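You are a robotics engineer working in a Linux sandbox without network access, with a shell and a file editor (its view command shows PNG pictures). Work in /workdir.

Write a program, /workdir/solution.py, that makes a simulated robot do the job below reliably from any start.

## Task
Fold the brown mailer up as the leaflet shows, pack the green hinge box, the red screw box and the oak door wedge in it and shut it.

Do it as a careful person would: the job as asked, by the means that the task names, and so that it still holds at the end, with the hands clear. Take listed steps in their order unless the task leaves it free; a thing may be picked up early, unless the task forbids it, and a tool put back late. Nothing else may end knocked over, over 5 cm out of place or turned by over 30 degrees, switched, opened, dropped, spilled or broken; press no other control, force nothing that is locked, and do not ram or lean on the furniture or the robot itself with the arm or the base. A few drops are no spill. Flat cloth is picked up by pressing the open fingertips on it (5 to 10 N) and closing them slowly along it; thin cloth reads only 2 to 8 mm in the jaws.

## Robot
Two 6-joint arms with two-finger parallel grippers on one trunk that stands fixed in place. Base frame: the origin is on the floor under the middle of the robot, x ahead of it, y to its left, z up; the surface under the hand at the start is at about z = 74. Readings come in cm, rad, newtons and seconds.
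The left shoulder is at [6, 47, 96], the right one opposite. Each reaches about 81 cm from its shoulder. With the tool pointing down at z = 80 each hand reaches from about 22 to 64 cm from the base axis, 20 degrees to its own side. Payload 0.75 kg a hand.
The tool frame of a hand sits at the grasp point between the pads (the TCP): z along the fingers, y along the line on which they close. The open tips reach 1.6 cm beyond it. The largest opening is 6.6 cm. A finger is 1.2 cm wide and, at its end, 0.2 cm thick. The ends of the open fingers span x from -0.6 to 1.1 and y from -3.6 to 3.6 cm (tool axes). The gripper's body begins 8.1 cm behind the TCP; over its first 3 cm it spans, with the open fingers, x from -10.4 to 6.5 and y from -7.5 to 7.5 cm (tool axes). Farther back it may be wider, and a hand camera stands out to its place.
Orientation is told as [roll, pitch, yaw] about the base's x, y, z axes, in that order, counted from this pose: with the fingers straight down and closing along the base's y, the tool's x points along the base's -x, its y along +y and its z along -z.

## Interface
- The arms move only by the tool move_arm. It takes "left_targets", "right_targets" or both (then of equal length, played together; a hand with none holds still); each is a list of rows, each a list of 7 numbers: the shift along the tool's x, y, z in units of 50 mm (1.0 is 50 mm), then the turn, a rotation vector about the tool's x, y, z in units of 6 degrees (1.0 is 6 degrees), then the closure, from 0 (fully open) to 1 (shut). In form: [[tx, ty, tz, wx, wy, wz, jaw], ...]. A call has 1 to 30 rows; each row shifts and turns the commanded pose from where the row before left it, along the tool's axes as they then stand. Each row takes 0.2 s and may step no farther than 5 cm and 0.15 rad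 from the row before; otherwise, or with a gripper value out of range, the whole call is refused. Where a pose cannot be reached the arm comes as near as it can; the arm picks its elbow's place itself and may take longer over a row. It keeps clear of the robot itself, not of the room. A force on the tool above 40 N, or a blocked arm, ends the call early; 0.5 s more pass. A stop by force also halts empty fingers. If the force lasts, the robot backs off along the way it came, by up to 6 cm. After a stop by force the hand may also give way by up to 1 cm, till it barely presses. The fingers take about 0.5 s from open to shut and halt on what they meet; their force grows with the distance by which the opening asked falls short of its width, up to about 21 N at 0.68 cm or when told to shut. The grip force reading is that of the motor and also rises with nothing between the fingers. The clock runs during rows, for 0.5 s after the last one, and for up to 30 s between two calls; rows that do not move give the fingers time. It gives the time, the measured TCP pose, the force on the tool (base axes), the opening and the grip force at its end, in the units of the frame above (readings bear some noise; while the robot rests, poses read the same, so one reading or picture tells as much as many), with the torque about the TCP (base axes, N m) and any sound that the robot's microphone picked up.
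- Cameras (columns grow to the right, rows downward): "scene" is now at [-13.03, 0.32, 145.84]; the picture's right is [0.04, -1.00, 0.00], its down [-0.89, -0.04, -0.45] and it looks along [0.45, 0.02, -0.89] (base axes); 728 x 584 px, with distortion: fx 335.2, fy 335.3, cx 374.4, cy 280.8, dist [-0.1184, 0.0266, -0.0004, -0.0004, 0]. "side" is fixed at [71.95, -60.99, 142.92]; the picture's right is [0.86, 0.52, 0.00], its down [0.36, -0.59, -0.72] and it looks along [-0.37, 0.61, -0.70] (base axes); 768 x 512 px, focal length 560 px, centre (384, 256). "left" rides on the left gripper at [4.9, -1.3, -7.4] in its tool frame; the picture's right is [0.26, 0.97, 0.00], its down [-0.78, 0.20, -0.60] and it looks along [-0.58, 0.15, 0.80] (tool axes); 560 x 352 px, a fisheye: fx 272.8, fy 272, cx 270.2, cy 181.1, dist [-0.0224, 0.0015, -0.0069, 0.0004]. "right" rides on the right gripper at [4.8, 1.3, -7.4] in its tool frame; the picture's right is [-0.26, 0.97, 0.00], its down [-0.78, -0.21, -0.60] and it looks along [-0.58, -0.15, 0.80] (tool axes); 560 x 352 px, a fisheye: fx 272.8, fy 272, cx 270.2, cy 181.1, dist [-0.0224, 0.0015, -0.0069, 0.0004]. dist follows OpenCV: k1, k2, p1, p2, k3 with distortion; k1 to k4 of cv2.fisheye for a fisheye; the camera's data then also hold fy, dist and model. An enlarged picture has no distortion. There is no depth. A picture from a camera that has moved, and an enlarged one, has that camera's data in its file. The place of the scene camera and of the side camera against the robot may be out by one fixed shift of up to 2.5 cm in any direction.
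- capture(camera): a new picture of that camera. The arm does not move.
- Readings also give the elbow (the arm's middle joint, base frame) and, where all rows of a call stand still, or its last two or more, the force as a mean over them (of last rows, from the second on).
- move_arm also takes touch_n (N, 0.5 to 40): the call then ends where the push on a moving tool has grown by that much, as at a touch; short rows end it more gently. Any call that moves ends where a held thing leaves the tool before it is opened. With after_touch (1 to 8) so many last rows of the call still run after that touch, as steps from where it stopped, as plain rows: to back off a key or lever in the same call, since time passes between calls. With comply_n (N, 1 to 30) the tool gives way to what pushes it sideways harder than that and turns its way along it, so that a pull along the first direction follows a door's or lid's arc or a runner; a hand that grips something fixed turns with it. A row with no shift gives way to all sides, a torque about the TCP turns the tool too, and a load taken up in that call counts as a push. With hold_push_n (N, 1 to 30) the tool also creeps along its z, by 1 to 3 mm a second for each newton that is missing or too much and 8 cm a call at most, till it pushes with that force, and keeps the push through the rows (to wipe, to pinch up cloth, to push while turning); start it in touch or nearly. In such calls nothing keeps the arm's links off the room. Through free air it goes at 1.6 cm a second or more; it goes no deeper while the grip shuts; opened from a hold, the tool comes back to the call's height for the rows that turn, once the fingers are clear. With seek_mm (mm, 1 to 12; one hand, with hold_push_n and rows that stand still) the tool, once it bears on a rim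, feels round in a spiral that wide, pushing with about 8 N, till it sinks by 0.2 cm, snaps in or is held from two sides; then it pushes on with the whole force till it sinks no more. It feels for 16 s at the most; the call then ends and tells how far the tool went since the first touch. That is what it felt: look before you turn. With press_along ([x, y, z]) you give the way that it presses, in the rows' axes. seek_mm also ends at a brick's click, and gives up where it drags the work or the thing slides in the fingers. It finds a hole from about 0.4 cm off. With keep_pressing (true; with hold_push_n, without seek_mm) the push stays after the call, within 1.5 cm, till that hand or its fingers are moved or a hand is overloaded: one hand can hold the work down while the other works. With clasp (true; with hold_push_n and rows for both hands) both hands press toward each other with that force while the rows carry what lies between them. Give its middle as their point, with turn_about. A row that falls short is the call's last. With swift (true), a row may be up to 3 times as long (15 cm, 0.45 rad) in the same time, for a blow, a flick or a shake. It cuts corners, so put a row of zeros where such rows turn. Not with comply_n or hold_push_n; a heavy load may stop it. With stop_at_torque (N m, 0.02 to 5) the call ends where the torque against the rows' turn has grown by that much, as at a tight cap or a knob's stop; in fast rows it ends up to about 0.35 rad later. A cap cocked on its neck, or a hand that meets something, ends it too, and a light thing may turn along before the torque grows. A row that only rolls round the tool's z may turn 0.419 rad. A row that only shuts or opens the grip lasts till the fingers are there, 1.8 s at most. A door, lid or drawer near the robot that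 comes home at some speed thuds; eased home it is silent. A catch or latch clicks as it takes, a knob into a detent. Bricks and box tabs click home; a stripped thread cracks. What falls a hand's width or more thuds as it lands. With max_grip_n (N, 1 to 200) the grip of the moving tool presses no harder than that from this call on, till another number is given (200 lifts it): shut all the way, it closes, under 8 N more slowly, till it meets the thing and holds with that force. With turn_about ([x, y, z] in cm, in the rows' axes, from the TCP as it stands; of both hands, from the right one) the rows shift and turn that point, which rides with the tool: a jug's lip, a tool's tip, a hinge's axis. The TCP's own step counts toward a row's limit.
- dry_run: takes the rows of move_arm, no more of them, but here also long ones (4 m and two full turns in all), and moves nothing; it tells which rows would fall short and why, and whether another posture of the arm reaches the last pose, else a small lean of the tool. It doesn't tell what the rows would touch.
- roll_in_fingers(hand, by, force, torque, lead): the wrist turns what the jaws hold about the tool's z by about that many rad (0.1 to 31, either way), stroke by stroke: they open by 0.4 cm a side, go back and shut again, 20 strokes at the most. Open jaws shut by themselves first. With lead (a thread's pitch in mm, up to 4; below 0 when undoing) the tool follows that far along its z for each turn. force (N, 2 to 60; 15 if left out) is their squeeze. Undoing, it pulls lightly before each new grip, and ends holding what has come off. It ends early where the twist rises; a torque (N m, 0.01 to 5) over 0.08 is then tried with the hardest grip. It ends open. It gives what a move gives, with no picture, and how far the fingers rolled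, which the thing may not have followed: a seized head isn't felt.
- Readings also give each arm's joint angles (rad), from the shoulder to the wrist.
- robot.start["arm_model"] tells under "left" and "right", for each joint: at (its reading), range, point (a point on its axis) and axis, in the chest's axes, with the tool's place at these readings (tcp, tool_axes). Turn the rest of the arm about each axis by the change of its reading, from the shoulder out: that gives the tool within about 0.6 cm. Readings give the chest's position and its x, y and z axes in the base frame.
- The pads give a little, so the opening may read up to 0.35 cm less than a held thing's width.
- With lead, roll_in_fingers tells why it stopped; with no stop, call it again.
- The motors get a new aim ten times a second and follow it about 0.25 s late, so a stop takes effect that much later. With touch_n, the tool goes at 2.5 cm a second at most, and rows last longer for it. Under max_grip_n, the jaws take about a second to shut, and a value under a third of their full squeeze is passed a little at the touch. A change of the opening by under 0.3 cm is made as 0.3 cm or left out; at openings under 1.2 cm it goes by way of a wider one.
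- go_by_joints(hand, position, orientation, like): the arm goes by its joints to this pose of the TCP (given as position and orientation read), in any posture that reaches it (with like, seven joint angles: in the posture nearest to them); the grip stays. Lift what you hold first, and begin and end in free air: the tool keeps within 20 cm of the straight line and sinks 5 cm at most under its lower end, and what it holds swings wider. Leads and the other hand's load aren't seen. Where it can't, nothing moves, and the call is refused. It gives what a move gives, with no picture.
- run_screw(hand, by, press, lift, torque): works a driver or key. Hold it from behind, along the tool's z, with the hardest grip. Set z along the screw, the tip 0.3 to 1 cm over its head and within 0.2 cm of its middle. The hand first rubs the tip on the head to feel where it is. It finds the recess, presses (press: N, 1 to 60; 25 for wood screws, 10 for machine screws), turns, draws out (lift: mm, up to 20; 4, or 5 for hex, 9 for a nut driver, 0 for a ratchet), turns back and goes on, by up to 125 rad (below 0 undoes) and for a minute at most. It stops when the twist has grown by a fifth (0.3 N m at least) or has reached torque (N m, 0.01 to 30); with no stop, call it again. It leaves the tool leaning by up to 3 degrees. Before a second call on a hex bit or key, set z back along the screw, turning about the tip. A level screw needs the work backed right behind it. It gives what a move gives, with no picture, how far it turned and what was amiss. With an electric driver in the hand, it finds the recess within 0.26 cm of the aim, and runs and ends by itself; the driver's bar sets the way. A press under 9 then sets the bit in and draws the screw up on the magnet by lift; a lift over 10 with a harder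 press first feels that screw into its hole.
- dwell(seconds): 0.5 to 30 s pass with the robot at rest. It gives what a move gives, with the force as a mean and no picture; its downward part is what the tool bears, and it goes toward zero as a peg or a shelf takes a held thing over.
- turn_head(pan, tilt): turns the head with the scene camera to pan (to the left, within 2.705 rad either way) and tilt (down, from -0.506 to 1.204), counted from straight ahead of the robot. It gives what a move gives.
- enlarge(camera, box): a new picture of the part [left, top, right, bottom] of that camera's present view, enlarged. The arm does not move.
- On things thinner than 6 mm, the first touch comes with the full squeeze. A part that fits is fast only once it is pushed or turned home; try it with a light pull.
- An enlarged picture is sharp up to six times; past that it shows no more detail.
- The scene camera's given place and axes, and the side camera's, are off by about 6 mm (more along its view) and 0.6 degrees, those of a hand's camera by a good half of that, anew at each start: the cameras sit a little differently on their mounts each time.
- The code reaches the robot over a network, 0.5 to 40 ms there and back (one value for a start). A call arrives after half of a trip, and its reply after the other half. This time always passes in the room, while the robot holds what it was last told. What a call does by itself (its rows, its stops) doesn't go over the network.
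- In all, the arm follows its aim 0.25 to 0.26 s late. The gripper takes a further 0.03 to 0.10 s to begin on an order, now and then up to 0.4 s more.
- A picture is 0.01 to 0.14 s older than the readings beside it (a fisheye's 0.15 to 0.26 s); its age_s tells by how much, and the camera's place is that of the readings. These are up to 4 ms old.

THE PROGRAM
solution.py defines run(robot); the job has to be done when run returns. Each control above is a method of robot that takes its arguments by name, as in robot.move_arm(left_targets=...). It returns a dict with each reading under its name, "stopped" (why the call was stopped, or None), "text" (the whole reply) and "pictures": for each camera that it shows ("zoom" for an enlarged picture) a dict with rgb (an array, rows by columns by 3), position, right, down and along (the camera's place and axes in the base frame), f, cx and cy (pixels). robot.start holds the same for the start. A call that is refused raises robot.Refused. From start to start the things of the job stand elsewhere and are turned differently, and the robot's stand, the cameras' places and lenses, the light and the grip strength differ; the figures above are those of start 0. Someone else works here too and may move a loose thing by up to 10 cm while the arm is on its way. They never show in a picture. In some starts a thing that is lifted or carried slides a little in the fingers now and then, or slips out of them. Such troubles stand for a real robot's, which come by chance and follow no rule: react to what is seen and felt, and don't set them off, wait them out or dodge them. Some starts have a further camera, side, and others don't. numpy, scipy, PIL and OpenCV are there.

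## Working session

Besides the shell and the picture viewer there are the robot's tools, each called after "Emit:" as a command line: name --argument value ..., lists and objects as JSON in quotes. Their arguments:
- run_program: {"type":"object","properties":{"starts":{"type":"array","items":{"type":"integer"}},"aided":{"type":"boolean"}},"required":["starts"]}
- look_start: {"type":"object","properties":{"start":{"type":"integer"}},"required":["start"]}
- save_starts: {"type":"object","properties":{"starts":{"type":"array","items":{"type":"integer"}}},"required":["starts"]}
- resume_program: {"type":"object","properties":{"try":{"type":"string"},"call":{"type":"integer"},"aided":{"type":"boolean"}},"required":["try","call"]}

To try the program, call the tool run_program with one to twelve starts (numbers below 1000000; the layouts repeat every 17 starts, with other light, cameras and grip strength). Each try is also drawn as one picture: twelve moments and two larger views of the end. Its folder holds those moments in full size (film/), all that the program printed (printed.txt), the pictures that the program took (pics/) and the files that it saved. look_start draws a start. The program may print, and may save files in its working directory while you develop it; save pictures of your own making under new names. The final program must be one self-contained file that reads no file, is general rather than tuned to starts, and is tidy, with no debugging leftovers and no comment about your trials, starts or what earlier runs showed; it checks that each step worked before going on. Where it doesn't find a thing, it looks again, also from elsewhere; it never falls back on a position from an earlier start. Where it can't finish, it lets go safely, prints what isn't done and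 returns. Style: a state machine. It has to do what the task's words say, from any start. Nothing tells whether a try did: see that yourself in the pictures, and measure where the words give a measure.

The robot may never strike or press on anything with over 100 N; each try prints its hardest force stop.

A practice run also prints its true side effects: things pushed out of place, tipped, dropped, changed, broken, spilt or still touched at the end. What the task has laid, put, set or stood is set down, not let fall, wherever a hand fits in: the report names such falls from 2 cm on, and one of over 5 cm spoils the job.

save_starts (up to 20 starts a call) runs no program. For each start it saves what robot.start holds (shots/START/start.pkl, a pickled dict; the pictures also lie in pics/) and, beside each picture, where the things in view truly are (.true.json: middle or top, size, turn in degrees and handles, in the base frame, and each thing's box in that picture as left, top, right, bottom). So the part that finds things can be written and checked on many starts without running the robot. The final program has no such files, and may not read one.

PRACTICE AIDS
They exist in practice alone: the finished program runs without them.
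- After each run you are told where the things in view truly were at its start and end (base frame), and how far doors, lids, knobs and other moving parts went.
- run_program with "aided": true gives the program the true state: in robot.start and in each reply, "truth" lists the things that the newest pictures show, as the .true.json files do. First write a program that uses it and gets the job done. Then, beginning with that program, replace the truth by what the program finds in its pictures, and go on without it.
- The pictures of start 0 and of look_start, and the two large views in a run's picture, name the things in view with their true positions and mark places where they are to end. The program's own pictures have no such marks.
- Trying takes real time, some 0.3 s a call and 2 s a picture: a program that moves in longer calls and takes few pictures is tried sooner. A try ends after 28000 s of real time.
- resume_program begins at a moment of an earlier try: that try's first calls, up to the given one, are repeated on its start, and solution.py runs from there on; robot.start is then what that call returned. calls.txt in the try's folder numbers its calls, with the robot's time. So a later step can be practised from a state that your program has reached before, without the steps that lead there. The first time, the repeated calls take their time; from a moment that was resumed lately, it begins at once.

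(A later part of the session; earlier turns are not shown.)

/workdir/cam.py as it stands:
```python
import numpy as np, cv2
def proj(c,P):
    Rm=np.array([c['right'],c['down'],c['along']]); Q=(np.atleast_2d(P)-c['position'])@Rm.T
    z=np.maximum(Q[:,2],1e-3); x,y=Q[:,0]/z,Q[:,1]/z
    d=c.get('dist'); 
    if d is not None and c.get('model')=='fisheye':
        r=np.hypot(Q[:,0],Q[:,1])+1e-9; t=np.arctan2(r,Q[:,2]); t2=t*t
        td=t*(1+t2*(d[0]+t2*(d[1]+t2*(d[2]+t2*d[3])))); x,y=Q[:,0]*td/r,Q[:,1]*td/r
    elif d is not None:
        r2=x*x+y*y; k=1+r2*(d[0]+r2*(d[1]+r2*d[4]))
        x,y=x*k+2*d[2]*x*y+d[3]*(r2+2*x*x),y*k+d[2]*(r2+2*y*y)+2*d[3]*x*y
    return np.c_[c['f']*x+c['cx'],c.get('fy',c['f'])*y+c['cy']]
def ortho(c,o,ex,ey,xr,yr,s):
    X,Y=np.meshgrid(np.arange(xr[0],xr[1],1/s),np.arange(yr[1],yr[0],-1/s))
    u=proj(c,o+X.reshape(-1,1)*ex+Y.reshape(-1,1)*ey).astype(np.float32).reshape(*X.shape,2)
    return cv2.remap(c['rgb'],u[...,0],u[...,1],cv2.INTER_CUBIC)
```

```bash
cd /workdir; cat src/p3_room.py harness.py srch.py ex_lid.py
```

```text
# --------------------------------------------------------------------------
# Keeping clear
# --------------------------------------------------------------------------

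DECK_X, DECK_Z = 17.5, 83.0   # front edge and top of the robot's own deck
LEAFLET_LEAN = 30
MARGIN = 1.8


def block(xs, ys, zs):
    """Points all through a box, no more than about 2.5 cm apart."""
    grids = np.meshgrid(*(np.linspace(a, b, int((b - a) / 2.6) + 2) for a, b in (xs, ys, zs)))
    return np.stack(grids, -1).reshape(-1, 3)


def finger_points():
    back = np.linspace(0, 8.6, 6)
    spans = np.interp(back, [0, 6.8, 8.6], [-0.5, -2.7, -2]), np.interp(back, [0, 5.1, 6.6, 8.6], [0.6, 1.6, 2.8, 1.8])
    faces = np.interp(back, [0, 8.1], [0, 0.65]), np.interp(back, [0, 5, 7.1], [0.15, 2.3, 2.55])
    return np.vstack([np.c_[x, y, TIP - back] for x in spans for y in faces])


FINGER = finger_points()
GRIPPER = {hand: np.vstack([block((-1.8, 1.8), (-7.5, 7.5), (-9.8, -7)),
                            block((3.8, 6.1), (1.3 * s - 1.2, 1.3 * s + 1.2), (-8.7, -6.7)),
                            block((-10.4, -6), (-2.1, 2.1), (-13.7, -9.2)),
                            block((-6, -3.5), (-1.2, 1.2), (-13, -10.5)),
                            block((-2.5, 2.5), (-2.5, 2.5), (-22, -11))]) for hand, s in SIGN.items()}
FOREARM = block((-1.2, 1.2), (-1.2, 1.2), (-1.2, 1.2)) * 2


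def arm_points(arm, q, gap):
    """Points on the fingers, the gripper and the forearm."""
    p, R, _, joints = arm.chain(q)
    finger = FINGER + [0, gap / 2, 0]
    tool = np.vstack([finger, finger * [1, -1, 1], GRIPPER[arm.name]]) @ R.T + p
    return np.vstack([tool, *(FOREARM + spot for spot in np.linspace(joints[2], joints[4], 8))]) + arm.shift


def panel_distance(points, outline):
    """The least distance of points from a panel, both as in the flat blank."""
    low, high = outline.min(0) - 3, outline.max(0) + 3
    points = points[((points > low) & (points < high)).all(1)]
    polygon = outline[:, :2].astype(np.float32)
    return min((np.hypot(min(0, cv2.pointPolygonTest(polygon, (x, y), True)), z - CARD / 2)
                for x, y, z in points.tolist()), default=3)


class Room:
    """What the arms have to keep clear of, and ways round it."""

    def __init__(self, body):
        self.body = body
        self.mailer = None
        self.leaflet_x = 60.0
        self.floor = TABLE_Z + 1.0

    def clearance(self, points, panels, other):
        ahead, above = points[:, 0] - DECK_X, points[:, 2] - DECK_Z
        gaps = [np.where((ahead > 0) & (above > 0), np.hypot(ahead, above), np.maximum(ahead, above)).min(),
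                points[:, 2].min() - self.floor,
                ((self.leaflet_x - points[:, 0]) * cos(LEAFLET_LEAN) + (points[:, 2] - TABLE_Z) * sin(LEAFLET_LEAN)).min(),
                other.query(points, distance_upper_bound=6)[0].min() - 1]
        gaps += [panel_distance((points - shift) @ turn, outline) for turn, shift, outline in panels]
        return np.minimum(gaps, MARGIN)

    def route(self, hand, goal, other_posture):
        """Postures that lead a hand to a way point through free air, or None."""
        arm, other = self.body.arms[hand], self.body.arms[OTHER[hand]]
        other = cKDTree(arm_points(other, other_posture, other.gap))
        panels = [(turn, shift, PANELS[name].outline) for name, (turn, shift) in self.mailer.frames().items()
                  if turn[2, 2] < 0.99 or abs(shift[2] - TABLE_Z) > 0.5] if self.mailer else []
        gap = max(arm.gap, goal.gap)

        def room_at(q):
            return self.clearance(arm_points(arm, q, gap), panels, other)

        nodes = [arm.q, arm.posture(goal), arm.posture(parked(hand))]
        if nodes[1] is None:
            raise Trouble(f"the {hand} arm has no posture for the next step")
        outward = vec(0, -SIGN[hand], 0)
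        for q in nodes[:2]:
            p, R = arm.pose(q)
            for shift in (-7 * R[:, 2], vec(0, 0, 7), vec(0, 0, 7) + 8 * outward, vec(0, 0, 4) + 16 * outward,
                          vec(-4, 0, 14), vec(-4, 0, 14) + 14 * outward):
                nodes.append(arm.solve(Way(p + shift, R, gap, NO_PUSH), q))
        nodes = [q for q in nodes if q is not None]
        rooms = [room_at(q) for q in nodes]
        tips = [arm.pose(q)[0] for q in nodes]

        def length(i, j):
            return np.linalg.norm(tips[i] - tips[j]) + 14 * np.abs(nodes[i] - nodes[j]).max()

        def free(i, j):
            least = np.minimum(rooms[i] if i < 2 else MARGIN, rooms[j] if j < 2 else MARGIN)
            least = least - np.clip(least / 4, 0.02, 0.3)
            return all((room_at(q) >= least).all()
                       for q in np.linspace(nodes[j], nodes[i], int(length(i, j) / 2) + 2)[:-1])

        queue, reached = [(0, [0])], set()
        while queue:
            cost, path = heapq.heappop(queue)
            if path[-1] in reached or len(path) > 1 and not free(*path[-2:]):
                continue
            if path[-1] == 1:
                return [nodes[k] for k in path[1:]]
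            reached.add(path[-1])
            for k in set(range(len(nodes))) - reached:
                heapq.heappush(queue, (cost + length(path[-1], k) + 3, path + [k]))
        return None

    def travel(self, goals):
        """Bring hands to way points through free air: together where that is safe, else in turn."""
        arms = self.body.arms
        for order in (list(goals), list(goals)[::-1]):
            postures, routes = {hand: arms[hand].q for hand in HANDS}, {}
            for hand in order:
                routes[hand] = self.route(hand, goals[hand], postures[OTHER[hand]])
                if routes[hand] is None:
                    break
                postures[hand] = routes[hand][-1]
            else:
                paths = {hand: arms[hand].swing(routes[hand], goals[hand].gap) for hand in order}
                for turn in [order] if self.apart(paths) else [[hand] for hand in order]:
                    self.body.play({hand: paths[hand] for hand in turn})
                return
        raise Trouble(f"no free way for the {' and '.join(goals)} hand")

    def apart(self, paths):
        """Whether two paths can be played at the same time."""
        for k in range(max(map(len, paths.values())) if len(paths) > 1 else 0):
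            left, right = (arm_points(self.body.arms[hand], *paths[hand][min(k, len(paths[hand]) - 1)][:2])
                           for hand in HANDS)
            if cKDTree(left).query(right)[0].min() < 3:
                return False
        return True


def parked(hand, gap=FULL_GAP):
    return Way(vec(33, -36 * SIGN[hand], 93), aim(0, 90), gap, NO_PUSH)
"""Development harness: loads src/p*.py into one namespace, counts calls, checkpoints, dry runs."""
import glob,pickle,sys,types,os,copy
import numpy as np
S=types.ModuleType('S'); sys.modules['S']=S
for f in sorted(glob.glob('/workdir/src/p*.py')): exec(compile(open(f).read(),f,'exec'),S.__dict__)
globals().update({k:v for k,v in S.__dict__.items() if not k.startswith('__')})
np.set_printoptions(precision=2,suppress=True,linewidth=200)
OFF6={'left':np.radians([1.52,1.15,-1.28,-4.35,0.06,1.9]),'right':np.radians([0.51,-1.16,1.42,0.95,-3.31,1.96])}
SH={'left ':'l','right ':'r','outer wall':'O','inner wall':'I','wall top':'T','front ear':'FE','back ear':'BE','lid wing':'W','front wall':'F','back wall':'B','tuck flap':'TK'}
def short(n):
    for a,c in SH.items(): n=n.replace(a,c)
    return n
class Spy:
    """Wraps the robot: counts calls, keeps the truth."""
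    def __init__(s,robot,n=0):
        s.r=robot; s.start=robot.start; s.n=n; s.truth={}; s.Refused=getattr(robot,'Refused',Exception); s.log=[]; s.upd(robot.start)
    def upd(s,r):
        s.last=r
        if 't' in r: s.t=r['t']
        for t in r.get('truth') or []: s.truth[t['name'].replace('brown mailer ','')]=t
        s.seen={t['name'].replace('brown mailer ','') for t in r.get('truth') or []}
    def __getattr__(s,k):
        f=getattr(s.r,k)
        def g(**kw):
            r=f(**kw); s.n+=1; s.upd(r)
            for key in r:
                if 'sound' in key or 'hear' in key or 'reach' in key: print('   *',s.n,key,r[key])
            if 0 and any(w in r.get('text','').lower() for w in ('click','sound','thud','heard')): print('   * TEXT',[l for l in r['text'].split('\n') if any(w in l.lower() for w in ('click','sound','thud','heard'))])
            if r.get('stopped'): print('   *',s.n,r['stopped'][:90])
            return r
        return g
    def mailer(s):
        m=s.truth['brown mailer']; b=s.truth.get('back wall')
        yaw=m['yaw']
        ax=[t['axis'] for k,t in s.truth.items() if k in s.seen and k in('back wall','lid','tuck flap')]
        if ax: yaw=np.degrees(np.arctan2(ax[0][1],ax[0][0]))
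        return Mailer(m['centre'][0],m['centre'][1],yaw,{k:t['now'] for k,t in s.truth.items() if 'now' in t})
    def ang(s):
        a=' '.join(f"{short(k)}{'=' if k in s.seen else '~'}{t['now']:.0f}" for k,t in sorted(s.truth.items(),key=lambda x:short(x[0])) if 'now' in t and abs(t['now'])>1.5 and not (abs(t['now']-90)<1.5 and short(k)[0] in 'lr' and short(k)[1:]!='W' and 'lid'!=k))
        m=s.truth.get('brown mailer')
        return a+(f" |{m['centre']} {m['yaw']:.0f} t{m['tilt']}" if m else '')
# ---- clearance model
def boxpts(x,y,z,n=3):
    return np.array([(a,b,c) for a in np.linspace(*x,n) for b in np.linspace(*y,n if y[1]-y[0]<8 else 9) for c in np.linspace(*z,n)])
def grip_pts(hand,gap):
    out={}; f=[]
    zs=np.linspace(1.6,-7,13)
    for z in zs:
        xl=np.interp(-z,[-1.6,5.2,7],[-0.5,-2.7,-2]); xh=np.interp(-z,[-1.6,3.5,5,7],[0.5,1.55,2.75,1.8])
        yo=np.interp(-z,[-1.6,3.4,5.5],[0.15,2.3,2.55]); yi=np.interp(-z,[-1.6,6.5],[0,0.65])
        f+=[(x,s*(y+gap/2),z) for x in (xl,xh) for y in (yi,yo) for s in (1,-1)]
    f=np.array(f); out['tip']=f[f[:,2]>0]; out['finger']=f[f[:,2]<=0]
    out['rail']=boxpts((-1.8,1.8),(-7.5,7.5),(-9.8,-7))
    s=SIGN[hand]; out['cube']=boxpts((3.8,6.1),(1.3*s-1.2,1.3*s+1.2),(-8.7,-6.7))
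    out['d405']=np.vstack([boxpts((-10.4,-6),(-2.1,2.1),(-13.7,-9.2)),boxpts((-6,-2),(-1.5,1.5),(-13,-10.5))])
    out['motor']=np.vstack([boxpts((-2.2,2.2),(-3,3),(-15,-9.8)),boxpts((-2.5,2.5),(-2.8,2.8),(-22,-15))])
    return out
def arm_pts(arm,q,gap):
    p,R,Jm,P=arm.chain(q); out={k:v@R.T+p for k,v in grip_pts(arm.name,gap).items()}
    ring=boxpts((-2.2,2.2),(-2.2,2.2),(-2.2,2.2),2)
    out['forearm']=np.vstack([ring+P[2]+(P[4]-P[2])*t for t in np.linspace(0,1,10)])
    return out
def poly_dist(P,turn,shift,outline):
    L=(P-shift)@turn; c=outline[:,:2].astype(np.float32)
    a=c[None]; b=np.roll(c,-1,0)[None]; x=L[:,None,:2]; d=b-a
    t=np.clip(((x-a)*d).sum(2)/(d*d).sum(2),0,1); e=np.linalg.norm(x-a-t[...,None]*d,axis=2).min(1)
    cr=((a[...,1]>x[...,1])!=(b[...,1]>x[...,1]))&(x[...,0]<d[...,0]*(x[...,1]-a[...,1])/(d[...,1]+1e-12)+a[...,0])
    e[cr.sum(1)%2==1]=0
    return np.hypot(e,L[:,2]-0.15)-0.15
def clear(arms,qs,gaps,M=None,foot=62,ignore=()):
    from scipy.spatial import cKDTree
    res={}; pts={h:arm_pts(arms[h],qs[h],gaps[h]) for h in qs}
    for h in pts:
        for k,P in pts[h].items():
            n=h[0]+'.'+k
            if k not in('tip','finger'): res[n,'table']=P[:,2].min()-74
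            dx,dz=P[:,0]-17.5,P[:,2]-83
            res[n,'deck']=np.where((dx>0)&(dz>0),np.hypot(dx,dz),np.maximum(dx,dz)).min()
            res[n,'leaflet']=np.maximum((foot-P[:,0])*cos(30)+(P[:,2]-74)*sin(30),P[:,1]-14).min()
            if M is not None:
                for name,(t,s) in M.frames().items():
                    if k in('tip',) or any(i in name for i in ignore): continue
                    if abs(t[2,2])>0.999 and abs(s[2]-74)<0.05: continue
                    res[n,short(name)]=poly_dist(P,t,s,PANELS[name].outline).min()
    if len(pts)==2:
        T=cKDTree(np.vstack(list(pts['right'].values())))
        for k,P in pts['left'].items(): res['l.'+k,'right arm']=T.query(P)[0].min()-0.5
    return res
def report(res,lim=1.2):
    return ' '.join(f'{a}/{b}={v:.1f}' for (a,b),v in sorted(res.items(),key=lambda x:x[1]) if v<lim)
def start_of(n): return pickle.load(open(f'/workdir/shots/{n}/start.pkl','rb'))
def arms_of(n=6): s=start_of(n); return {h:Arm(h,s) for h in HANDS}
def probe(M,ways,lim=1.2,foot=62,ignore=(),arms=arms_of(),tag=''):
    qs={h:arms[h].posture(w) for h,w in ways.items()}
    if any(q is None for q in qs.values()): print(tag,'NO POSTURE',qs); return
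    print(tag,*[f'{h[0]}{q}' for h,q in qs.items()],report(clear(arms,qs,{h:w.gap for h,w in ways.items()},M,foot,ignore),lim))
# ---- experiments
from cam import proj as _proj
class Exp:
    """Scratch experiment context with checkpoints."""
    def __init__(s,robot,ck=None,sn=6):
        s.sn=sn
        if ck is None:
            s.spy=Spy(robot); s.b=Body(s.spy)
            for h in HANDS: s.b.arms[h].__dict__.update(pickle.load(open('/workdir/cal6.pkl','rb'))[h]); s.b.arms[h].restart()
        else:
            d=pickle.load(open(glob.glob(f'/workdir/runs/{ck[0]:03d}_*/ck_{ck[1]}.pkl')[0],'rb'))
            s.spy=Spy(robot,d['n']); s.spy.truth={**d['truth'],**s.spy.truth}; s.b=Body.__new__(Body); s.b.robot=s.spy; s.b.arms=d['arms']
            s.spy.t=d['t']
            for a in s.b.arms.values(): a.__dict__.setdefault('give',a.chain(a.q)[2][:3].T@a.push/100/JOINT_STIFFNESS)
            assert abs(robot.start.get('t',d['t'])-d['t'])<0.3,(robot.start['t'],d['t'],d['n'])
        s.cams=start_of(sn)['pictures']
    def ck(s,name):
        pickle.dump(dict(n=s.spy.n,t=s.spy.t,truth=s.spy.truth,arms=s.b.arms),open(f'ck_{name}.pkl','wb')); print('CK',name,s.spy.n)
    def view(s,cam,at,half=100):
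        c=s.cams[cam]; u=_proj(c,np.array(at,float))[0]; H,W=c['rgb'].shape[:2]; hy=half*H/W
        u=np.clip(u,[half,hy],[W-half,H-hy]); s.b.picture(cam,[u[0]-half,u[1]-hy,u[0]+half,u[1]+hy])
    def look(s,cam='scene'):
        s.b.picture(cam); return s.spy.mailer()
    def rep(s,tag,M=None,h=None,finger=None):
        x=''
        if h: a=s.b.arms[h]; x=f'{M.tip(a,finger)} F{a.force@M.axes} w{a.width:.1f}'
        print(tag,x,s.spy.ang())
    def park(s,*hands):
        s.b.swing({h:[Way(vec(33,-SIGN[h]*36,93),aim(0,90),FULL_GAP,NO_PUSH)] for h in hands or HANDS})

    def land(s,M,spots):
        """spots: hand -> (tip, axes, gap, finger). Returns the stall heights."""
        b=s.b; z={}
        def way(h,dz): t,A,g,f=spots[h]; return M.way(h,vec(*t)+[0,0,dz],A,g,f)
        b.move({h:[way(h,1.2)] for h in spots},step=1.5)
        for d in (0.1,0.5,0.9,1.3):
            todo=[h for h in spots if h not in z]
            if not todo: break
            b.move({h:[way(h,-d)] for h in todo},step=0.5)
            for h in todo:
                got=M.tip(b.arms[h],spots[h][3])[2]
                if got-(spots[h][0][2]-d)>0.35: z[h]=got; print('  land',h,spots[h][0],'err %.2f'%(got-spots[h][0][2]),'d',d,'F',b.arms[h].force)
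        return z
    def hold(s,M,h,tip,A,gap,F=12):
        z=s.land(M,{h:(tip,A,gap,None)})[h]
        s.b.move({h:[M.way(h,(tip[0],tip[1],z),A,gap,push=(0,0,-F))]})

    def drag(s,M,G,F=7,tip=(9,2,0.3)):
        b=s.b; A=aim(180,80); up=vec(0,0,6); tip=vec(*tip)
        b.swing({h:[M.way(h,tip+up,A)] for h in HANDS})
        z=s.land(M,{h:(tip,A,0,None) for h in HANDS})
        b.move({h:[M.way(h,(*tip[:2],z[h]),A,push=(0,0,-F))] for h in HANDS})
        b.move({h:[G.way(h,(*tip[:2],z[h]),A,push=(0,0,-F))] for h in HANDS},step=1,turn_step=0.05)
        b.move({h:[G.way(h,tip+up,A)] for h in HANDS})
    def flip(s,h,M,spot,hold,lift):
        pass
def table(rows,step=5):
    rows=np.array(rows,float); ts=np.r_[np.arange(rows[0,0],rows[-1,0],step),rows[-1,0]]
    return np.array([np.interp(ts,rows[:,0],c) for c in rows.T]).T
_play=Body.play
def _checked(s,paths,**kw):
    n=max(len(p) for p in paths.values()); worst={}
    for k in sorted(set(range(0,n,2))|{n-1}):
        qs={h:paths[h][min(k,len(paths[h])-1)][0] if h in paths else s.arms[h].q for h in HANDS}
        gs={h:paths[h][min(k,len(paths[h])-1)][1] if h in paths else s.arms[h].gap for h in HANDS}
        for key,v in clear(s.arms,qs,gs,None,FOOT[0]).items(): worst[key]=min(worst.get(key,9),v)
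    r=report(worst,0.5)
    if r: print('   ! call',getattr(s.robot,'n',0)+1,r)
    return _play(s,paths,**kw)
FOOT=[62]
Body.play=_checked
def _go(s,goals):
    import time; t=time.process_time()
    room=Room(s.b); room.mailer=s.spy.mailer(); room.leaflet_x=FOOT[0]; room.travel(goals)
    t=time.process_time()-t
    if t>3: print('   travel cpu %.1f'%t)
Exp.go=_go
Exp.park=lambda s,*hands: s.go({h:parked(h) for h in hands or HANDS})
def _mailer(s):
    m=s.truth['brown mailer']; yaw=m['yaw']
    ys=[np.degrees(np.arctan2(t['axis'][1],t['axis'][0])) for k,t in s.truth.items() if k in s.seen and k in('back wall','lid','tuck flap')]
    pv={k:np.array(t['pivot']) for k,t in s.truth.items() if k in s.seen and k.endswith('outer wall')}
    if len(pv)==2: d=pv['right outer wall']-pv['left outer wall']; ys.append(np.degrees(np.arctan2(d[1],d[0])))
    yaw+=np.clip(np.mean([wrap(y-yaw) for y in ys]+[0]),-0.5,0.5)
    return Mailer(m['centre'][0],m['centre'][1],yaw,{k:t['now'] for k,t in s.truth.items() if 'now' in t})
Spy.mailer=_mailer
from harness import *
ARMS=arms_of()
def score(M,ways,ignore=(),skip=(),foot=62):
    qs={h:ARMS[h].posture(w) for h,w in ways.items()}
    if any(q is None for q in qs.values()): return -9,'no posture'
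    res=clear(ARMS,qs,{h:w.gap for h,w in ways.items()},M,foot,ignore)
    res={k:v for k,v in res.items() if not any(s in f'{k[0]}/{k[1]}' for s in skip)}
    for h,q in qs.items():
        res[h[0]+'.q4','']=(q[4]-0.3)*6; res[h[0]+'.q3','']=(2.95-abs(q[3]))*4; res[h[0]+'.q5','']=(2.95-abs(q[5]))*4; res[h[0]+'.q2','']=(q[2]-0.55)*4
    return min(res.values()),report(res,1.5)
def search(f,grid,n=6,tag=''):
    import itertools
    out=sorted(((*f(*g),g) for g in itertools.product(*grid)),key=lambda x:-x[0])
    print(tag)
    for s,r,g in out[:n]: print('  ',g,'%.1f'%s,r)
from harness import *
def on(panel,folds,X,Y,off=0):
    t,s=Mailer(0,0,0,folds).frames()[panel]; return t@vec(X,Y,0.15-off)+s-[0,0,74],t
def fo(B,lam,w=0,tk=0): return {'back wall':B,'lid':lam-B,'right lid wing':w,'left lid wing':w,'tuck flap':tk}
RA=aim(180,40)
def ridge(M,h,z=6.6,X=9.3,F=0,g=5): return M.way(h,(X,-0.5,z),RA,g,(0,1,0) and None,(0,0,-F))
def tuck_pinch(M,h,B,lam,phi,g=0,back=0,ga=10):
    p,t=on('tuck flap',fo(B,lam,0,phi),5.8,TUCK_Y+3); A=t@aim(180+ga,0,-90); return M.way(h,p-back*A[:,2],A,g)
def wing_pinch(M,h,B,lam,phi,g=0,back=0,ga=40):
    p,t=on('right lid wing',fo(B,lam,phi),11.2,17.6); A=t@aim(180+ga,0,90); return M.way(h,p-back*A[:,2],A,g)
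def wing_push(M,h,B,lam,phi,off=0.15,F=0,A=aim(180,40)):
    p,t=on('right lid wing',fo(B,lam,phi),11.8,18.6,off); return M.way(h,p,A,0,None,F*t[:,2])
def tuck_push(M,h,B,lam,phi,off=0.15,F=0,A=aim(115,42),X=-1):
    p,t=on('tuck flap',fo(B,lam,0,phi),X,TUCK_Y+2.8,off); return M.way(h,p,A,0,None,F*t[:,2])
if __name__=='__main__':
    from srch import score,ARMS
    box={'front wall':85}|{f'{h} {n}':90 for h in HANDS for n in('front ear','back ear','outer wall','wall top','inner wall')}
    for x in (36,40):
      print('cx',x)
      for lam in (70,85):
        for phi in (0,40,80,110):
            M=Mailer(x,0,-90,box|fo(85,lam,0,phi)); w=tuck_pinch(M,LEFT,85,lam,phi); print('tuck',lam,phi,ARMS[LEFT].posture(w),score(M,{LEFT:w,RIGHT:ridge(M,RIGHT)},skip=('l.finger/TK',))[1])
        for phi in (0,30,60,92):
            M=Mailer(x,0,-90,box|fo(85,lam,phi,55)); w={h:wing_pinch(M,h,85,lam,phi) for h in HANDS}; print('wing',lam,phi,ARMS[LEFT].posture(w[LEFT]),score(M,w,skip=('finger/lW','finger/rW'))[1])
      for lam,phi in ((80,40),(85,100),(115,100),(145,98)):
            M=Mailer(x,0,-90,box|fo(85,lam,phi,55)); w={h:wing_push(M,h,85,lam,phi) for h in HANDS}; print('wpush',lam,phi,ARMS[LEFT].posture(w[LEFT]),score(M,w)[1])
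      for lam,phi in ((135,55),(145,108),(163,106)):
            M=Mailer(x,0,-90,box|fo(85,lam,88,phi)); w=tuck_push(M,LEFT,85,lam,phi); print('tpush',lam,phi,ARMS[LEFT].posture(w),score(M,{LEFT:w,RIGHT:ridge(M,RIGHT)})[1])
```

```bash
cd /workdir; cat runs/049_start6/solution.py; cat runs/049_start6/printed.txt | tail -70; cat ex_side.py ex_ear.py
```

```text
import sys; sys.path.insert(0,'/workdir')
from ex_side import *
from ex_lid import *
def run(robot):
    e=Exp(robot,(47,'off')); b=e.b; L,R=LEFT,RIGHT; M=e.spy.mailer(); FOOT[0]=66
    b.move(both(lambda h:[M.way(h,(18,-1,12),SA(80,-25),3)]))
    for h in HANDS:
        A=aim(180,88); w=lambda z,F=0: M.way(h,(8.75,-2.2,z),A,2,None,(0,0,-F))
        e.go({h:w(9)}); M=e.look()
        for F in (0,8,16,20):
            b.move({h:[w(6.65,F)]},step=0.7); e.look(); e.rep('press %d'%F,M,h)
        b.move({h:[w(6.65),w(9),M.way(h,(19,-3,10),A,2)]})
    e.look('side'); M=e.look(); e.rep('pressed'); e.ck('pressed')
    B=M.folds['back wall']; lam0=B+M.folds['lid']; lam=66
    def hold(o):
        M=e.spy.mailer(); e.go({o:M.way(o,(2,-2,9),HA,HG)}); z=e.land(M,{o:((2,-2,0.3),HA,HG,None)})[o]; b.move({o:[M.way(o,(2,-2,z),HA,HG,push=(0,0,-14))]})
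        return lambda: b.move({o:[M.way(o,(2,-2,z),HA,HG),M.way(o,(2,-2,9),HA,HG)]})
    let=hold(R); M=e.look()
    e.go({L:tuck_pinch(M,L,B,lam0,0,6,6)})
    b.move({L:[tuck_pinch(M,L,B,lam0,0,6)]}); b.grip(L,0); e.look('side'); e.rep('pinched',M,L)
    b.move({L:[tuck_pinch(M,L,B,l,0,0) for l in np.linspace(lam0,lam,4)]}); e.look('side'); e.rep('back',M,L)
    for ps in ((10,20,30,40,50,60),(70,80,90),(100,110,115)):
        b.move({L:[tuck_pinch(M,L,B,lam,p) for p in ps]},step=1); e.look('side'); e.rep(ps[-1],M,L)
    b.robot.dwell(seconds=4); e.view('side',M.origin+[0,0,10],130); e.rep('dwelt')
    b.move({L:[tuck_pinch(M,L,B,lam+8,p) for p in (100,85,70,55)]},step=1.5,turn_step=0.14)
    b.move({L:[tuck_pinch(M,L,B,lam+8,55,4)]*2+[tuck_pinch(M,L,B,lam+8,55,4,8)]}); M=e.look('side'); e.rep('tuck'); e.ck('tuck')
    for h in (L,R):
        if h==R: let(); e.go({R:M.way(R,(22,0,14),aim(180,40),0)}); let=hold(L); e.look('side'); M=e.look()
        B=M.folds['back wall']; lam=B+M.folds['lid']
        A=aim(185,35)
        w=wing_push(M,h,B,lam,0,2.5,A=A); e.go({h:w._replace(p=w.p-5*w.R[:,2])}); b.move({h:[w]})
        for ps in ((0,15,30),(45,60,75),(90,105,120)):
            b.move({h:[wing_push(M,h,B,lam+np.interp(p,[0,30,90],[0,10,0]),p,F=min(p/20,3),A=A) for p in ps]},step=0.8); e.look('side'); e.rep(ps[-1],M,h)
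        b.robot.dwell(seconds=3)
        b.move({h:[wing_push(M,h,B,lam,p,A=A) for p in (100,80,60)]+[wing_push(M,h,B,lam,60,4,A=A)]},step=1.5); M=e.look('side'); e.rep('wing')
    let(); M=e.look(); lam=M.folds['back wall']+M.folds['lid']
    e.go(both(lambda h:wing_push(M,h,B,lam,55,2.5))); M=e.look(); e.view('scene',M.origin+[0,0,10],100); e.rep('ready'); e.ck('flaps')
    for T in (((lam,60,0),(lam,80,2),(lam+3,100,4)),((90,100,4),(100,100,4),(110,100,4)),((120,100,4),(130,98,4),(138,98,4),(145,96,4))):
        b.move(both(lambda h:[wing_push(M,h,B,l,p,F=F) for l,p,F in T]),step=0.8); e.look('side'); e.look(); e.rep(T[-1],M,R)
    b.robot.dwell(seconds=3)
    b.move(both(lambda h:[wing_push(M,h,B,145,90,4)]),step=0.8); M=e.look(); e.view('scene',M.origin+[0,0,10],100); e.rep('wings in'); e.ck('wingsin')
press 0 [ 8.68 -2.19  6.7 ] F[ 0.6 -0.4  3.4] w2.0 B=87 F=87 lI=106 lT=73 lW=16 lid=3 rI~100 rT=80 |[40.0, 1.5, 74.2] -90 t0
   * 289 heard click, click
press 8 [ 8.7  -2.21  6.59] F[ 0.9  1.4 12.8] w2.0 B=88 F=89 lI=98 lT=81 lW=15 rI~100 rT=80 |[40.0, 1.5, 74.2] -90 t0
press 16 [ 8.74 -2.2   6.44] F[ 3.3   2.71 23.2 ] w2.0 B=88 F=89 lI=93 lT=87 lW=15 rI~100 rT=80 |[40.0, 1.5, 74.2] -90 t0
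press 20 [ 8.74 -2.15  6.54] F[ 2.1  1.7 26.7] w2.0 B=88 F=89 lI=92 lT=88 lW=14 rI~100 rT=80 |[40.0, 1.5, 74.3] -90 t1
press 0 [ 8.56 -1.73  6.8 ] F[ 1.5 -0.9  1.5] w2.0 B=89 F=89 lI~92 lT=88 lW=14 lid=2 rI=100 rT=80 |[40.2, 1.7, 74.2] -90 t0
press 8 [ 8.63 -1.8   6.57] F[-4.2  2.2 14.6] w2.0 B=89 F=89 lI~92 lT=88 lW=14 rI=99 rT=80 |[40.2, 1.7, 74.1] -90 t0
press 16 [ 8.7  -1.78  6.46] F[-2.4  1.5 21.1] w2.0 B=89 F=89 lI~92 lT=88 lW=14 |[40.2, 1.7, 74.3] -89 t1
press 20 [ 8.9  -1.78  6.52] F[-3.9  4.5 27.9] w2.0 B=89 F=89 lI~92 lT=88 lW=14 rI=88 rT=92 |[40.2, 1.6, 74.6] -89 t3
pressed  B~89 F~89 lI=92 lT=88 lW=14 rI=87 rT=92 |[40.2, 1.4, 74.1] -90 t0
CK pressed 308
  land right (2, -2, 0.3) err 0.11 d 0.5 F [-6.1 -6.  12. ]
pinched [ 5.6   5.65 20.33] F[-3.1 -5.8  1.3] w0.2 B=89 F=89 lI=92 lT~88 lW=14 rI=87 rT=92 |[40.4, 1.5, 74.1] -90 t0
back [ 5.61 11.18 19.21] F[-2.  -8.1  2.3] w0.2 B=86 F=89 TK=-2 lI=92 lT~88 lW=14 lid=-18 rI=87 rT=92 |[40.4, 1.5, 74.1] -90 t0
60 [ 5.58  8.18 19.02] F[ 0.8  3.4 -0.5] w0.2 B=85 F=89 TK=54 lI=92 lT~88 lW=14 lid=-16 rI=87 rT=92 |[40.4, 1.5, 74.1] -90 t0
90 [ 5.61  7.17 17.89] F[-1.8 -1.8  2.9] w0.2 B=85 F=89 TK=85 lI=92 lT~88 lW=14 lid=-15 rI=87 rT=92 |[40.4, 1.5, 74.1] -90 t0
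115 [ 5.63  6.85 16.6 ] F[-2.6 -3.6  5.3] w0.2 B=85 F=89 TK=110 lI=92 lT~88 lW=4 lid=-15 rI=87 rT=92 |[40.4, 1.5, 74.1] -90 t0
dwelt  B=85 F=89 TK=111 lI=92 lT~88 lW=4 lid=-15 rI=87 rT=92 |[40.5, 1.5, 74.1] -90 t0
tuck  B=89 F=89 TK~53 lI=92 lT~88 lW=11 lid~-11 rI=87 rT=92 |[40.5, 1.5, 74.1] -90 t0
CK tuck 332
30 [11.25  4.2  12.96] F[ 1.31  6.9  -3.  ] w0.0 B=90 F=90 TK~53 lI=92 lT=88 lW=27 lid~-11 rI=87 rT=92 |[40.5, 1.5, 74.1] -90 t0
75 [ 9.77  4.51 13.91] F[-4.5   0.61 -0.9 ] w0.0 B=90 F=90 TK~53 lI=92 lT=88 lW=40 rI=87 rT=92 |[40.5, 1.5, 74.1] -90 t0
120 [ 8.02  5.81 13.74] F[-8.21 -3.29  1.6 ] w0.0 B=90 F=90 TK=52 lI~92 lT=88 lW=31 rI=87 rT=92 |[40.5, 1.5, 74.1] -90 t0
wing  B=90 F=89 TK~52 lI=92 lT=87 lW=18 rI=87 rT=92 |[40.2, 1.6, 74.1] -88 t0
  land left (2, -2, 0.3) err 1.82 d 0.1 F [-3.8  4.8 16.7]
30 [11.5   5.04 13.04] F[ 0.03  9.67 -1.8 ] w0.0 B=87 F=86 TK~80 lI=93 lT=86 lW~18 lid~-11 rI~88 rW=35 |[43.8, -2.9, 74.2] -83 t0
75 [ 9.36  4.35 13.46] F[ 2.17  1.23 -3.  ] w0.0 B=87 F=86 TK=152 lI=93 lT=86 lW~18 lid~-11 rI~88 rW=66 |[43.8, -2.9, 74.3] -83 t1
120 [ 7.53  5.48 13.75] F[ 5.54 -6.36  0.5 ] w0.0 B=87 F=86 TK=154 lI=93 lT=87 lW~18 lid=-11 rI~88 rW=86 |[43.8, -2.8, 74.6] -83 t3
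wing  B=87 F=86 TK~155 lI=93 lT=87 lW=18 lid~-11 rI~88 rW=48 |[43.8, -2.7, 74.8] -82 t4
ready  B~89 F~89 TK~155 lI=93 lT=86 lW=18 lid~-3 rW=48 |[42.3, -1.8, 74.1] -93 t0
CK flaps 367
(88.39999999999999, 100, 4) [ 7.23  2.88 13.7 ] F[ 3.16 -3.05  0.3 ] w0.0 B~89 F~89 TK=87 lI=93 lT=86 lW=16 rW=48 |[40.9, 0.4, 74.1] -102 t0
(110, 100, 4) [ 7.3   0.45 11.91] F[-3.    3.96 -3.4 ] w0.0 B~89 F~89 TK=87 lI=93 lT=86 lW=16 rW=48 |[40.4, 1.2, 74.1] -104 t0
(145, 96, 4) [ 7.45 -1.51  8.  ] F[0.19 0.21 2.5 ] w0.0 B~89 F=89 TK~87 lI=93 lT=86 lW=17 lid=4 rW=48 |[37.3, 1.6, 74.1] -128 t0
wings in  B~89 F=89 TK~87 lI=93 lT=86 lW=17 lid~4 rW=48 |[37.3, 1.6, 74.1] -128 t0
CK wingsin 380
from harness import *
OUT=(1,0,0)
def dirx(a): return vec(cos(a),0,sin(a))
def strip(beta,delta,a,off=0.2):
    p=vec(FLOOR_X,0,0.15)+6.31*dirx(beta)+0.68*dirx(beta+delta/2)
    return p+a*dirx(beta+delta)-off*dirx(beta+delta+90)
def SA(p,lean=0): return aim(180,p,90)@about_y(lean)
def both(f): return {h:f(h) for h in HANDS}
def curl(e,M,F=8,top=55):
    b=e.b; A=SA(78); r=6.0; H=16.4
    e.go(both(lambda h:M.way(h,(23.7,0,3),A,6.5,OUT))); M=e.look()
    z=e.land(M,both(lambda h:((23.7,0,0),A,6.5,OUT)))
    def ways(ts,fs,down=0): return {h:[M.way(h,(H+r*cos(t),0,z[h]+r*sin(t)),A,6.5,OUT,-vec(cos(t),0,sin(t))*f-[0,0,down]) for t,f in zip(ts,fs)] for h in HANDS}
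    b.move(ways([0],[F/2],2),step=0.4); b.move(ways([0],[F]),step=0.4)
    ts=np.r_[3,np.arange(7,top+1,6)]
    b.move(ways(ts,[F]*len(ts)),step=0.7); e.look(); e.rep(ts[-1],M,RIGHT,OUT)
    b.robot.dwell(seconds=2); e.look(); e.rep(ts[-1],M,RIGHT,OUT)
    w=ways([top-10,top-20,top-30],[F*.6,F*.3,0])
    b.move({h:w[h]+[M.way(h,(25,0,3),A,6.5,OUT)] for h in HANDS},step=1); M=e.look(); e.rep('off')
    return M
LOW=(1,0,-1); UP=(-1,0,1)
RAISE=table([(0,14,4.8,0),(12,20,4.0,1),(30,28,3.2,1.5),(60,42,3,2),(90,55,3,3)],6)
def raise_ways(M,h,finger=LOW,T=RAISE,lean=-8):
    return [M.way(h,strip(be,de,a),SA(35,lean*min(1,be/60)),6.5,finger,F*dirx(be+de+90)) for be,de,a,F in T]
def roll_ways(M,h,lean=-8,be=90):
    out=[]
    for de,F,less in table([(55,3,0),(90,6,0.1),(135,8,0.3),(170,8,0.4),(180,5,0.5)],6):
        U=strip(be,de,3,0.15); Lo=vec(FLOOR_X+0.15,0,3.45); d=U-Lo; p=np.degrees(np.arctan2(-d[0],d[2])); A=SA(p,lean)
        out.append(M.way(h,(U+Lo)/2,A,np.linalg.norm(d)-less,None,F*SA(p)[:,2]))
    return out
if __name__=='__main__':
    from srch import score
    f={'front wall':84,'back wall':82,'lid':-10}|{f'{h} {n} ear':88 for h in HANDS for n in('front','back')}
    M=Mailer(40,0,-90,f)
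    for lean in (-8,-4):
      print(lean,SA(90,lean)[:,2])
      for k in (0,8,15): print(score(M,both(lambda h:raise_ways(M,h,lean=lean)[k]))[1])
      for k in (0,6,12,17,21): print(score(M,both(lambda h:roll_ways(M,h,lean)[k]),ignore=('ear',))[1])
def curl1(e,h,F=7,top=61,pitch=74,Y=-0.7,dwell=3):
    b=e.b; o=OTHER[h]; A=SA(pitch); r=6.0; H=16.4; M=e.spy.mailer()
    HA=aim(180,74); ht=(2,-1.7,0.3); g=1.8
    e.go({h:M.way(h,(23.7,Y,3),A,6.5,OUT),o:M.way(o,(2,-1.7,9),HA,g)}); M=M0=e.look()
    z=e.land(M,{h:((23.7,Y,0),A,6.5,OUT),o:(ht,HA,g,None)})
    def hold(f): return M0.way(o,(*ht[:2],z[o]),HA,g,push=(-0.4*f,0,-16))
    b.move({o:[hold(0)]}); M=e.look()
    def ways(ts,fs,down=0): return {o:[hold(f*cos(t)) for t,f in zip(ts,fs)],h:[M.way(h,(H+r*cos(t),Y,z[h]+r*sin(t)),A,6.5,OUT,-dirx(t)*f+dirx(t+90)*t/30-[0,0,down]) for t,f in zip(ts,fs)]}
    b.move(ways([0,0],[F/2,F],3),step=0.4); e.rep('edge',M,h,OUT)
    ts=np.r_[3,np.arange(7,top+1,6)]
    b.move(ways(ts,[F]*len(ts)),step=0.7); e.look(); e.rep(ts[-1],M,h,OUT)
    b.robot.dwell(seconds=dwell); e.look(); e.rep(ts[-1],M,h,OUT)
    w=ways([top-10,top-20,top-30],[F*.6,F*.3,0])
    b.move({h:w[h]+[M.way(h,(25,Y,3),A,6.5,OUT)],o:w[o]},step=1)
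    b.move({o:[M0.way(o,(*ht[:2],z[o]),HA,g),M0.way(o,(2,-1.7,9),HA,g)]}); M=e.look(); e.rep('off')
    return M
HA=aim(180,74); HT=(2,-1.7,0.3); HG=1.8
def stroke(e,h,M,z0,hold,F=7,top=49,pitch=74,Y=-0.7,dwell=3):
    b=e.b; o=OTHER[h]; A=SA(pitch); r=5.75; H=16.4
    def way(t,fx,fz): return M.way(h,(H+r*cos(t),Y,z0+r*sin(t)),A,6.5,OUT,(-fx,0,fz))
    seat=[(5,-2),(6,0),(6,0),(6,0),(4,-4),(4,-5),(F,-3)]
    b.move({h:[way(0,*s) for s in seat],o:[hold(s[0]) for s in seat]},step=0.4); e.rep('edge',M,h,OUT)
    ts=np.r_[1.5,4,np.arange(7,top+1,6)]
    b.move({h:[way(t,F,-F*sin(t)/cos(t)*0.8+min(t/15,1.5)) for t in ts]},step=0.7)
    b.robot.dwell(seconds=dwell); e.look(); e.rep(ts[-1],M,h,OUT)
    b.move({h:[way(top-10,F*.6,0),way(top-20,F*.3,0),way(top-30,0,0),M.way(h,(24.5,Y,2.5),A,6.5,OUT)],o:[hold(0)]},step=1)
UPT=table([(0,18,4.8,0),(5,35,4,1),(15,45,3.3,1.5),(35,50,3,2),(70,55,3,2.5)],5)
def side_up(e,h):
    b=e.b; o=OTHER[h]; M=e.spy.mailer(); Y=-0.7; A=SA(74)
    e.go({h:M.way(h,(23.5,Y,3),A,6.5,OUT),o:M.way(o,(2,-1.7,9),HA,HG)}); M=M0=e.look()
    z=e.land(M,{h:((23.3,Y,0),A,6.5,OUT),o:(HT,HA,HG,None)})
    def hold(f): return M0.way(o,(*HT[:2],z[o]),HA,HG,push=(-0.4*f,0,-16))
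    b.move({o:[hold(0)]}); M=e.look()
    stroke(e,h,M,z[h],hold); M=e.look(); e.rep('off')
    if M.folds[h+' wall top']+M.folds[h+' inner wall']<8: raise Trouble('flat')
    A=SA(48); b.move({h:[M.way(h,(24,0,1.2),A,6.5,LOW),M.way(h,(23,0,z[h]+0.25),A,6.5,LOW),M.way(h,(21.6,0,z[h]+0.25),A,6.5,LOW)]},step=1); e.rep('under',M,h,LOW)
    W=[M.way(h,strip(be,de,a),SA(np.interp(be,[35,70],[48,35])),np.interp(be,[35,70],[6.5,4.5]),LOW,F*dirx(be+de+90)) for be,de,a,F in UPT]
    for k in range(0,len(W),4):
        b.move({h:W[k:k+4]},step=0.8); e.look(); e.rep(UPT[k:k+4][-1,:2],M,h,LOW)
    b.robot.dwell(seconds=6); e.view('scene',M.origin+[0,0,5],130)
    b.move({h:W[:3:-2]+[M.way(h,(22,0,4),A,6.5,LOW),M.way(h,(26,0,5),A,6.5,LOW)]},step=1.2)
    b.move({o:[M0.way(o,(*HT[:2],z[o]),HA,HG),M0.way(o,(2,-1.7,9),HA,HG)]}); M=e.look(); e.rep('off')
ROLL=table([ # step, beta, delta, a, free, fx, fz, less
 (0,34,15,1.5,3,0,0,0),(4,60,22,1.5,3,2,-0.5,0),(8,88,40,1.5,2,4,-3,0),(11,88,65,1.4,1.2,2,-6,0),(14,86,95,1.4,0.8,0,-8,0),(18,86,130,1.5,0.4,0,-9,0.1),(21,87,155,1.8,0,0,-9,0.3),(24,90,180,2.6,0,0,-9,0.4)],1)
def roll2(M,h,lean=-8):
    out=[]
    for k,be,de,a,free,fx,fz,less in ROLL:
        U=strip(be,de,a,0.15); Lo=vec(FLOOR_X,0,0.15)+(6.31-a)*dirx(be)-(0.15+free)*dirx(be+90); d=U-Lo; p=np.degrees(np.arctan2(-d[0],d[2]))
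        p=max(p,35); g=np.linalg.norm(d)
        out.append(M.way(h,U+less/2*vec(sin(p),0,-cos(p)),SA(p,lean*min(1,k/8)),g-less,UP,(-fx,0,fz)))
    return out
ROLL3=table([ # step, beta, delta, a, free, fx, fz, less
 (0,34,15,3,3,0,0,0),(4,60,22,3,3,1.5,0.5,0),(8,86,40,3,1.5,2.5,-1.5,0),(11,88,70,2.8,0.4,2,-4,0),(14,88,100,2.8,0,0,-6,0),(18,88,135,3,0,0,-8,0.1),(22,89,165,3.4,0,0,-8,0.2),(24,90,180,3.8,0,0,-8,0.1)],1)
def roll3(M,h,lean=-8,T=ROLL3):
    out=[]
    for k,be,de,a,free,fx,fz,less in T:
        U=strip(be,de,a,0.15); Lo=vec(FLOOR_X,0,0.15)+(6.31-a)*dirx(be)-(0.15+free)*dirx(be+90); d=U-Lo; p=np.degrees(np.arctan2(-d[0],d[2]))
        p=max(p,35); g=min(6.5,np.linalg.norm(d))
        out.append(M.way(h,U+less/2*vec(sin(p),0,-cos(p)),SA(p,lean*min(1,k/8)),g-less,UP,(-fx,0,fz)))
    return out
ROLL4=table([ # step, beta, delta, a, pitch, lean, free, fx, fz
 (0,34,15,3,35,0,3,0,0),(4,60,22,3,35,0,3,1.5,0.5),(8,86,40,3,35,0,1.5,2.5,-1.5),(11,88,70,2.8,50,0,0.4,2,-4),(14,88,95,2.7,70,-3,0,0,-6),(17,88,115,2.8,81,-18,0,0,-7),(20,88,135,3,84,-24,-0.1,0,-8),(24,89,165,3.5,88,-25,-0.2,0,-8),(26,90,180,4.2,90,-25,-0.1,0,-8)],1)
def roll4(M,h,T=ROLL4):
    out=[]
    for k,be,de,a,p,lean,free,fx,fz in T:
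        U=strip(be,de,a,0.15); g=np.clip((FLOOR_X+0.15+free-U[0])/sin(p),0,6.5) if k>=8 else 6.5
        out.append(M.way(h,U,SA(p,lean),g,UP,(-fx,0,fz)))
    return out
from harness import *
EAS={1:aim(180,33),-1:aim(184,38)}
def earway(M,h,s,phi,wall,outer,r=3.3,hh=1.5,F=0):
    w=vec(0,s*cos(wall),sin(wall)); n=vec(0,-s*sin(wall),cos(wall)); X=vec(1,0,0)
    d=cos(phi)*X+sin(phi)*n; t=-sin(phi)*X+cos(phi)*n
    tip=vec(EAR_X,s*FLOOR_Y,0.15)+hh*w+r*d-0.25*t; tip[2]=1.6
    g=np.clip(outer-s*tip[1],0,6.5)
    return M.way(h,tip,EAS[s],g,(0,-s,0),push=F*t*[1,1,0])
def ear_ways(M,h,s,wall):
    f=(0,-s,0); EA=EAS[s]
    pre=[M.way(h,(16.5,s*8.4,2.0),EA,0.9,f),M.way(h,(12.6,s*8.4,1.6),EA,0.9,f)]
    T=table([(0,wall,9.3,0),(45,wall,9.3,1),(100,wall,9.2,2),(125,wall+4,7.4,1.5),(150,88,5.85,0)],10)
    go=[earway(M,h,s,t,w,o,F=F) for t,w,o,F in T]
    back=[M.way(h,(x,s*5.85,1.6),EA,g,(0,s,0)) for x,g in ((6.5,2.6),(7.2,3.3),(9,3.5),(12,3.5),(16.5,3.5))]
    return pre,go,back
if __name__=='__main__':
    from srch import score
    for s,nm in ((-1,'front'),(1,'back')):
        for k,phi,wall in ((0,0,79),(1,0,79),(6,45,79),(12,100,79),(15,130,83),(17,150,88)):
            M=Mailer(38,0,-90,{'front wall':84,'back wall':79,'lid':-10,nm+' wall':wall,f'right {nm} ear':phi})
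            a,b,c=ear_ways(M,RIGHT,s,79); print(nm,phi,score(M,{RIGHT:(a+b)[k],LEFT:M.way(LEFT,(2,-1.2,0.3),aim(180,74),2.5)})[1])
```

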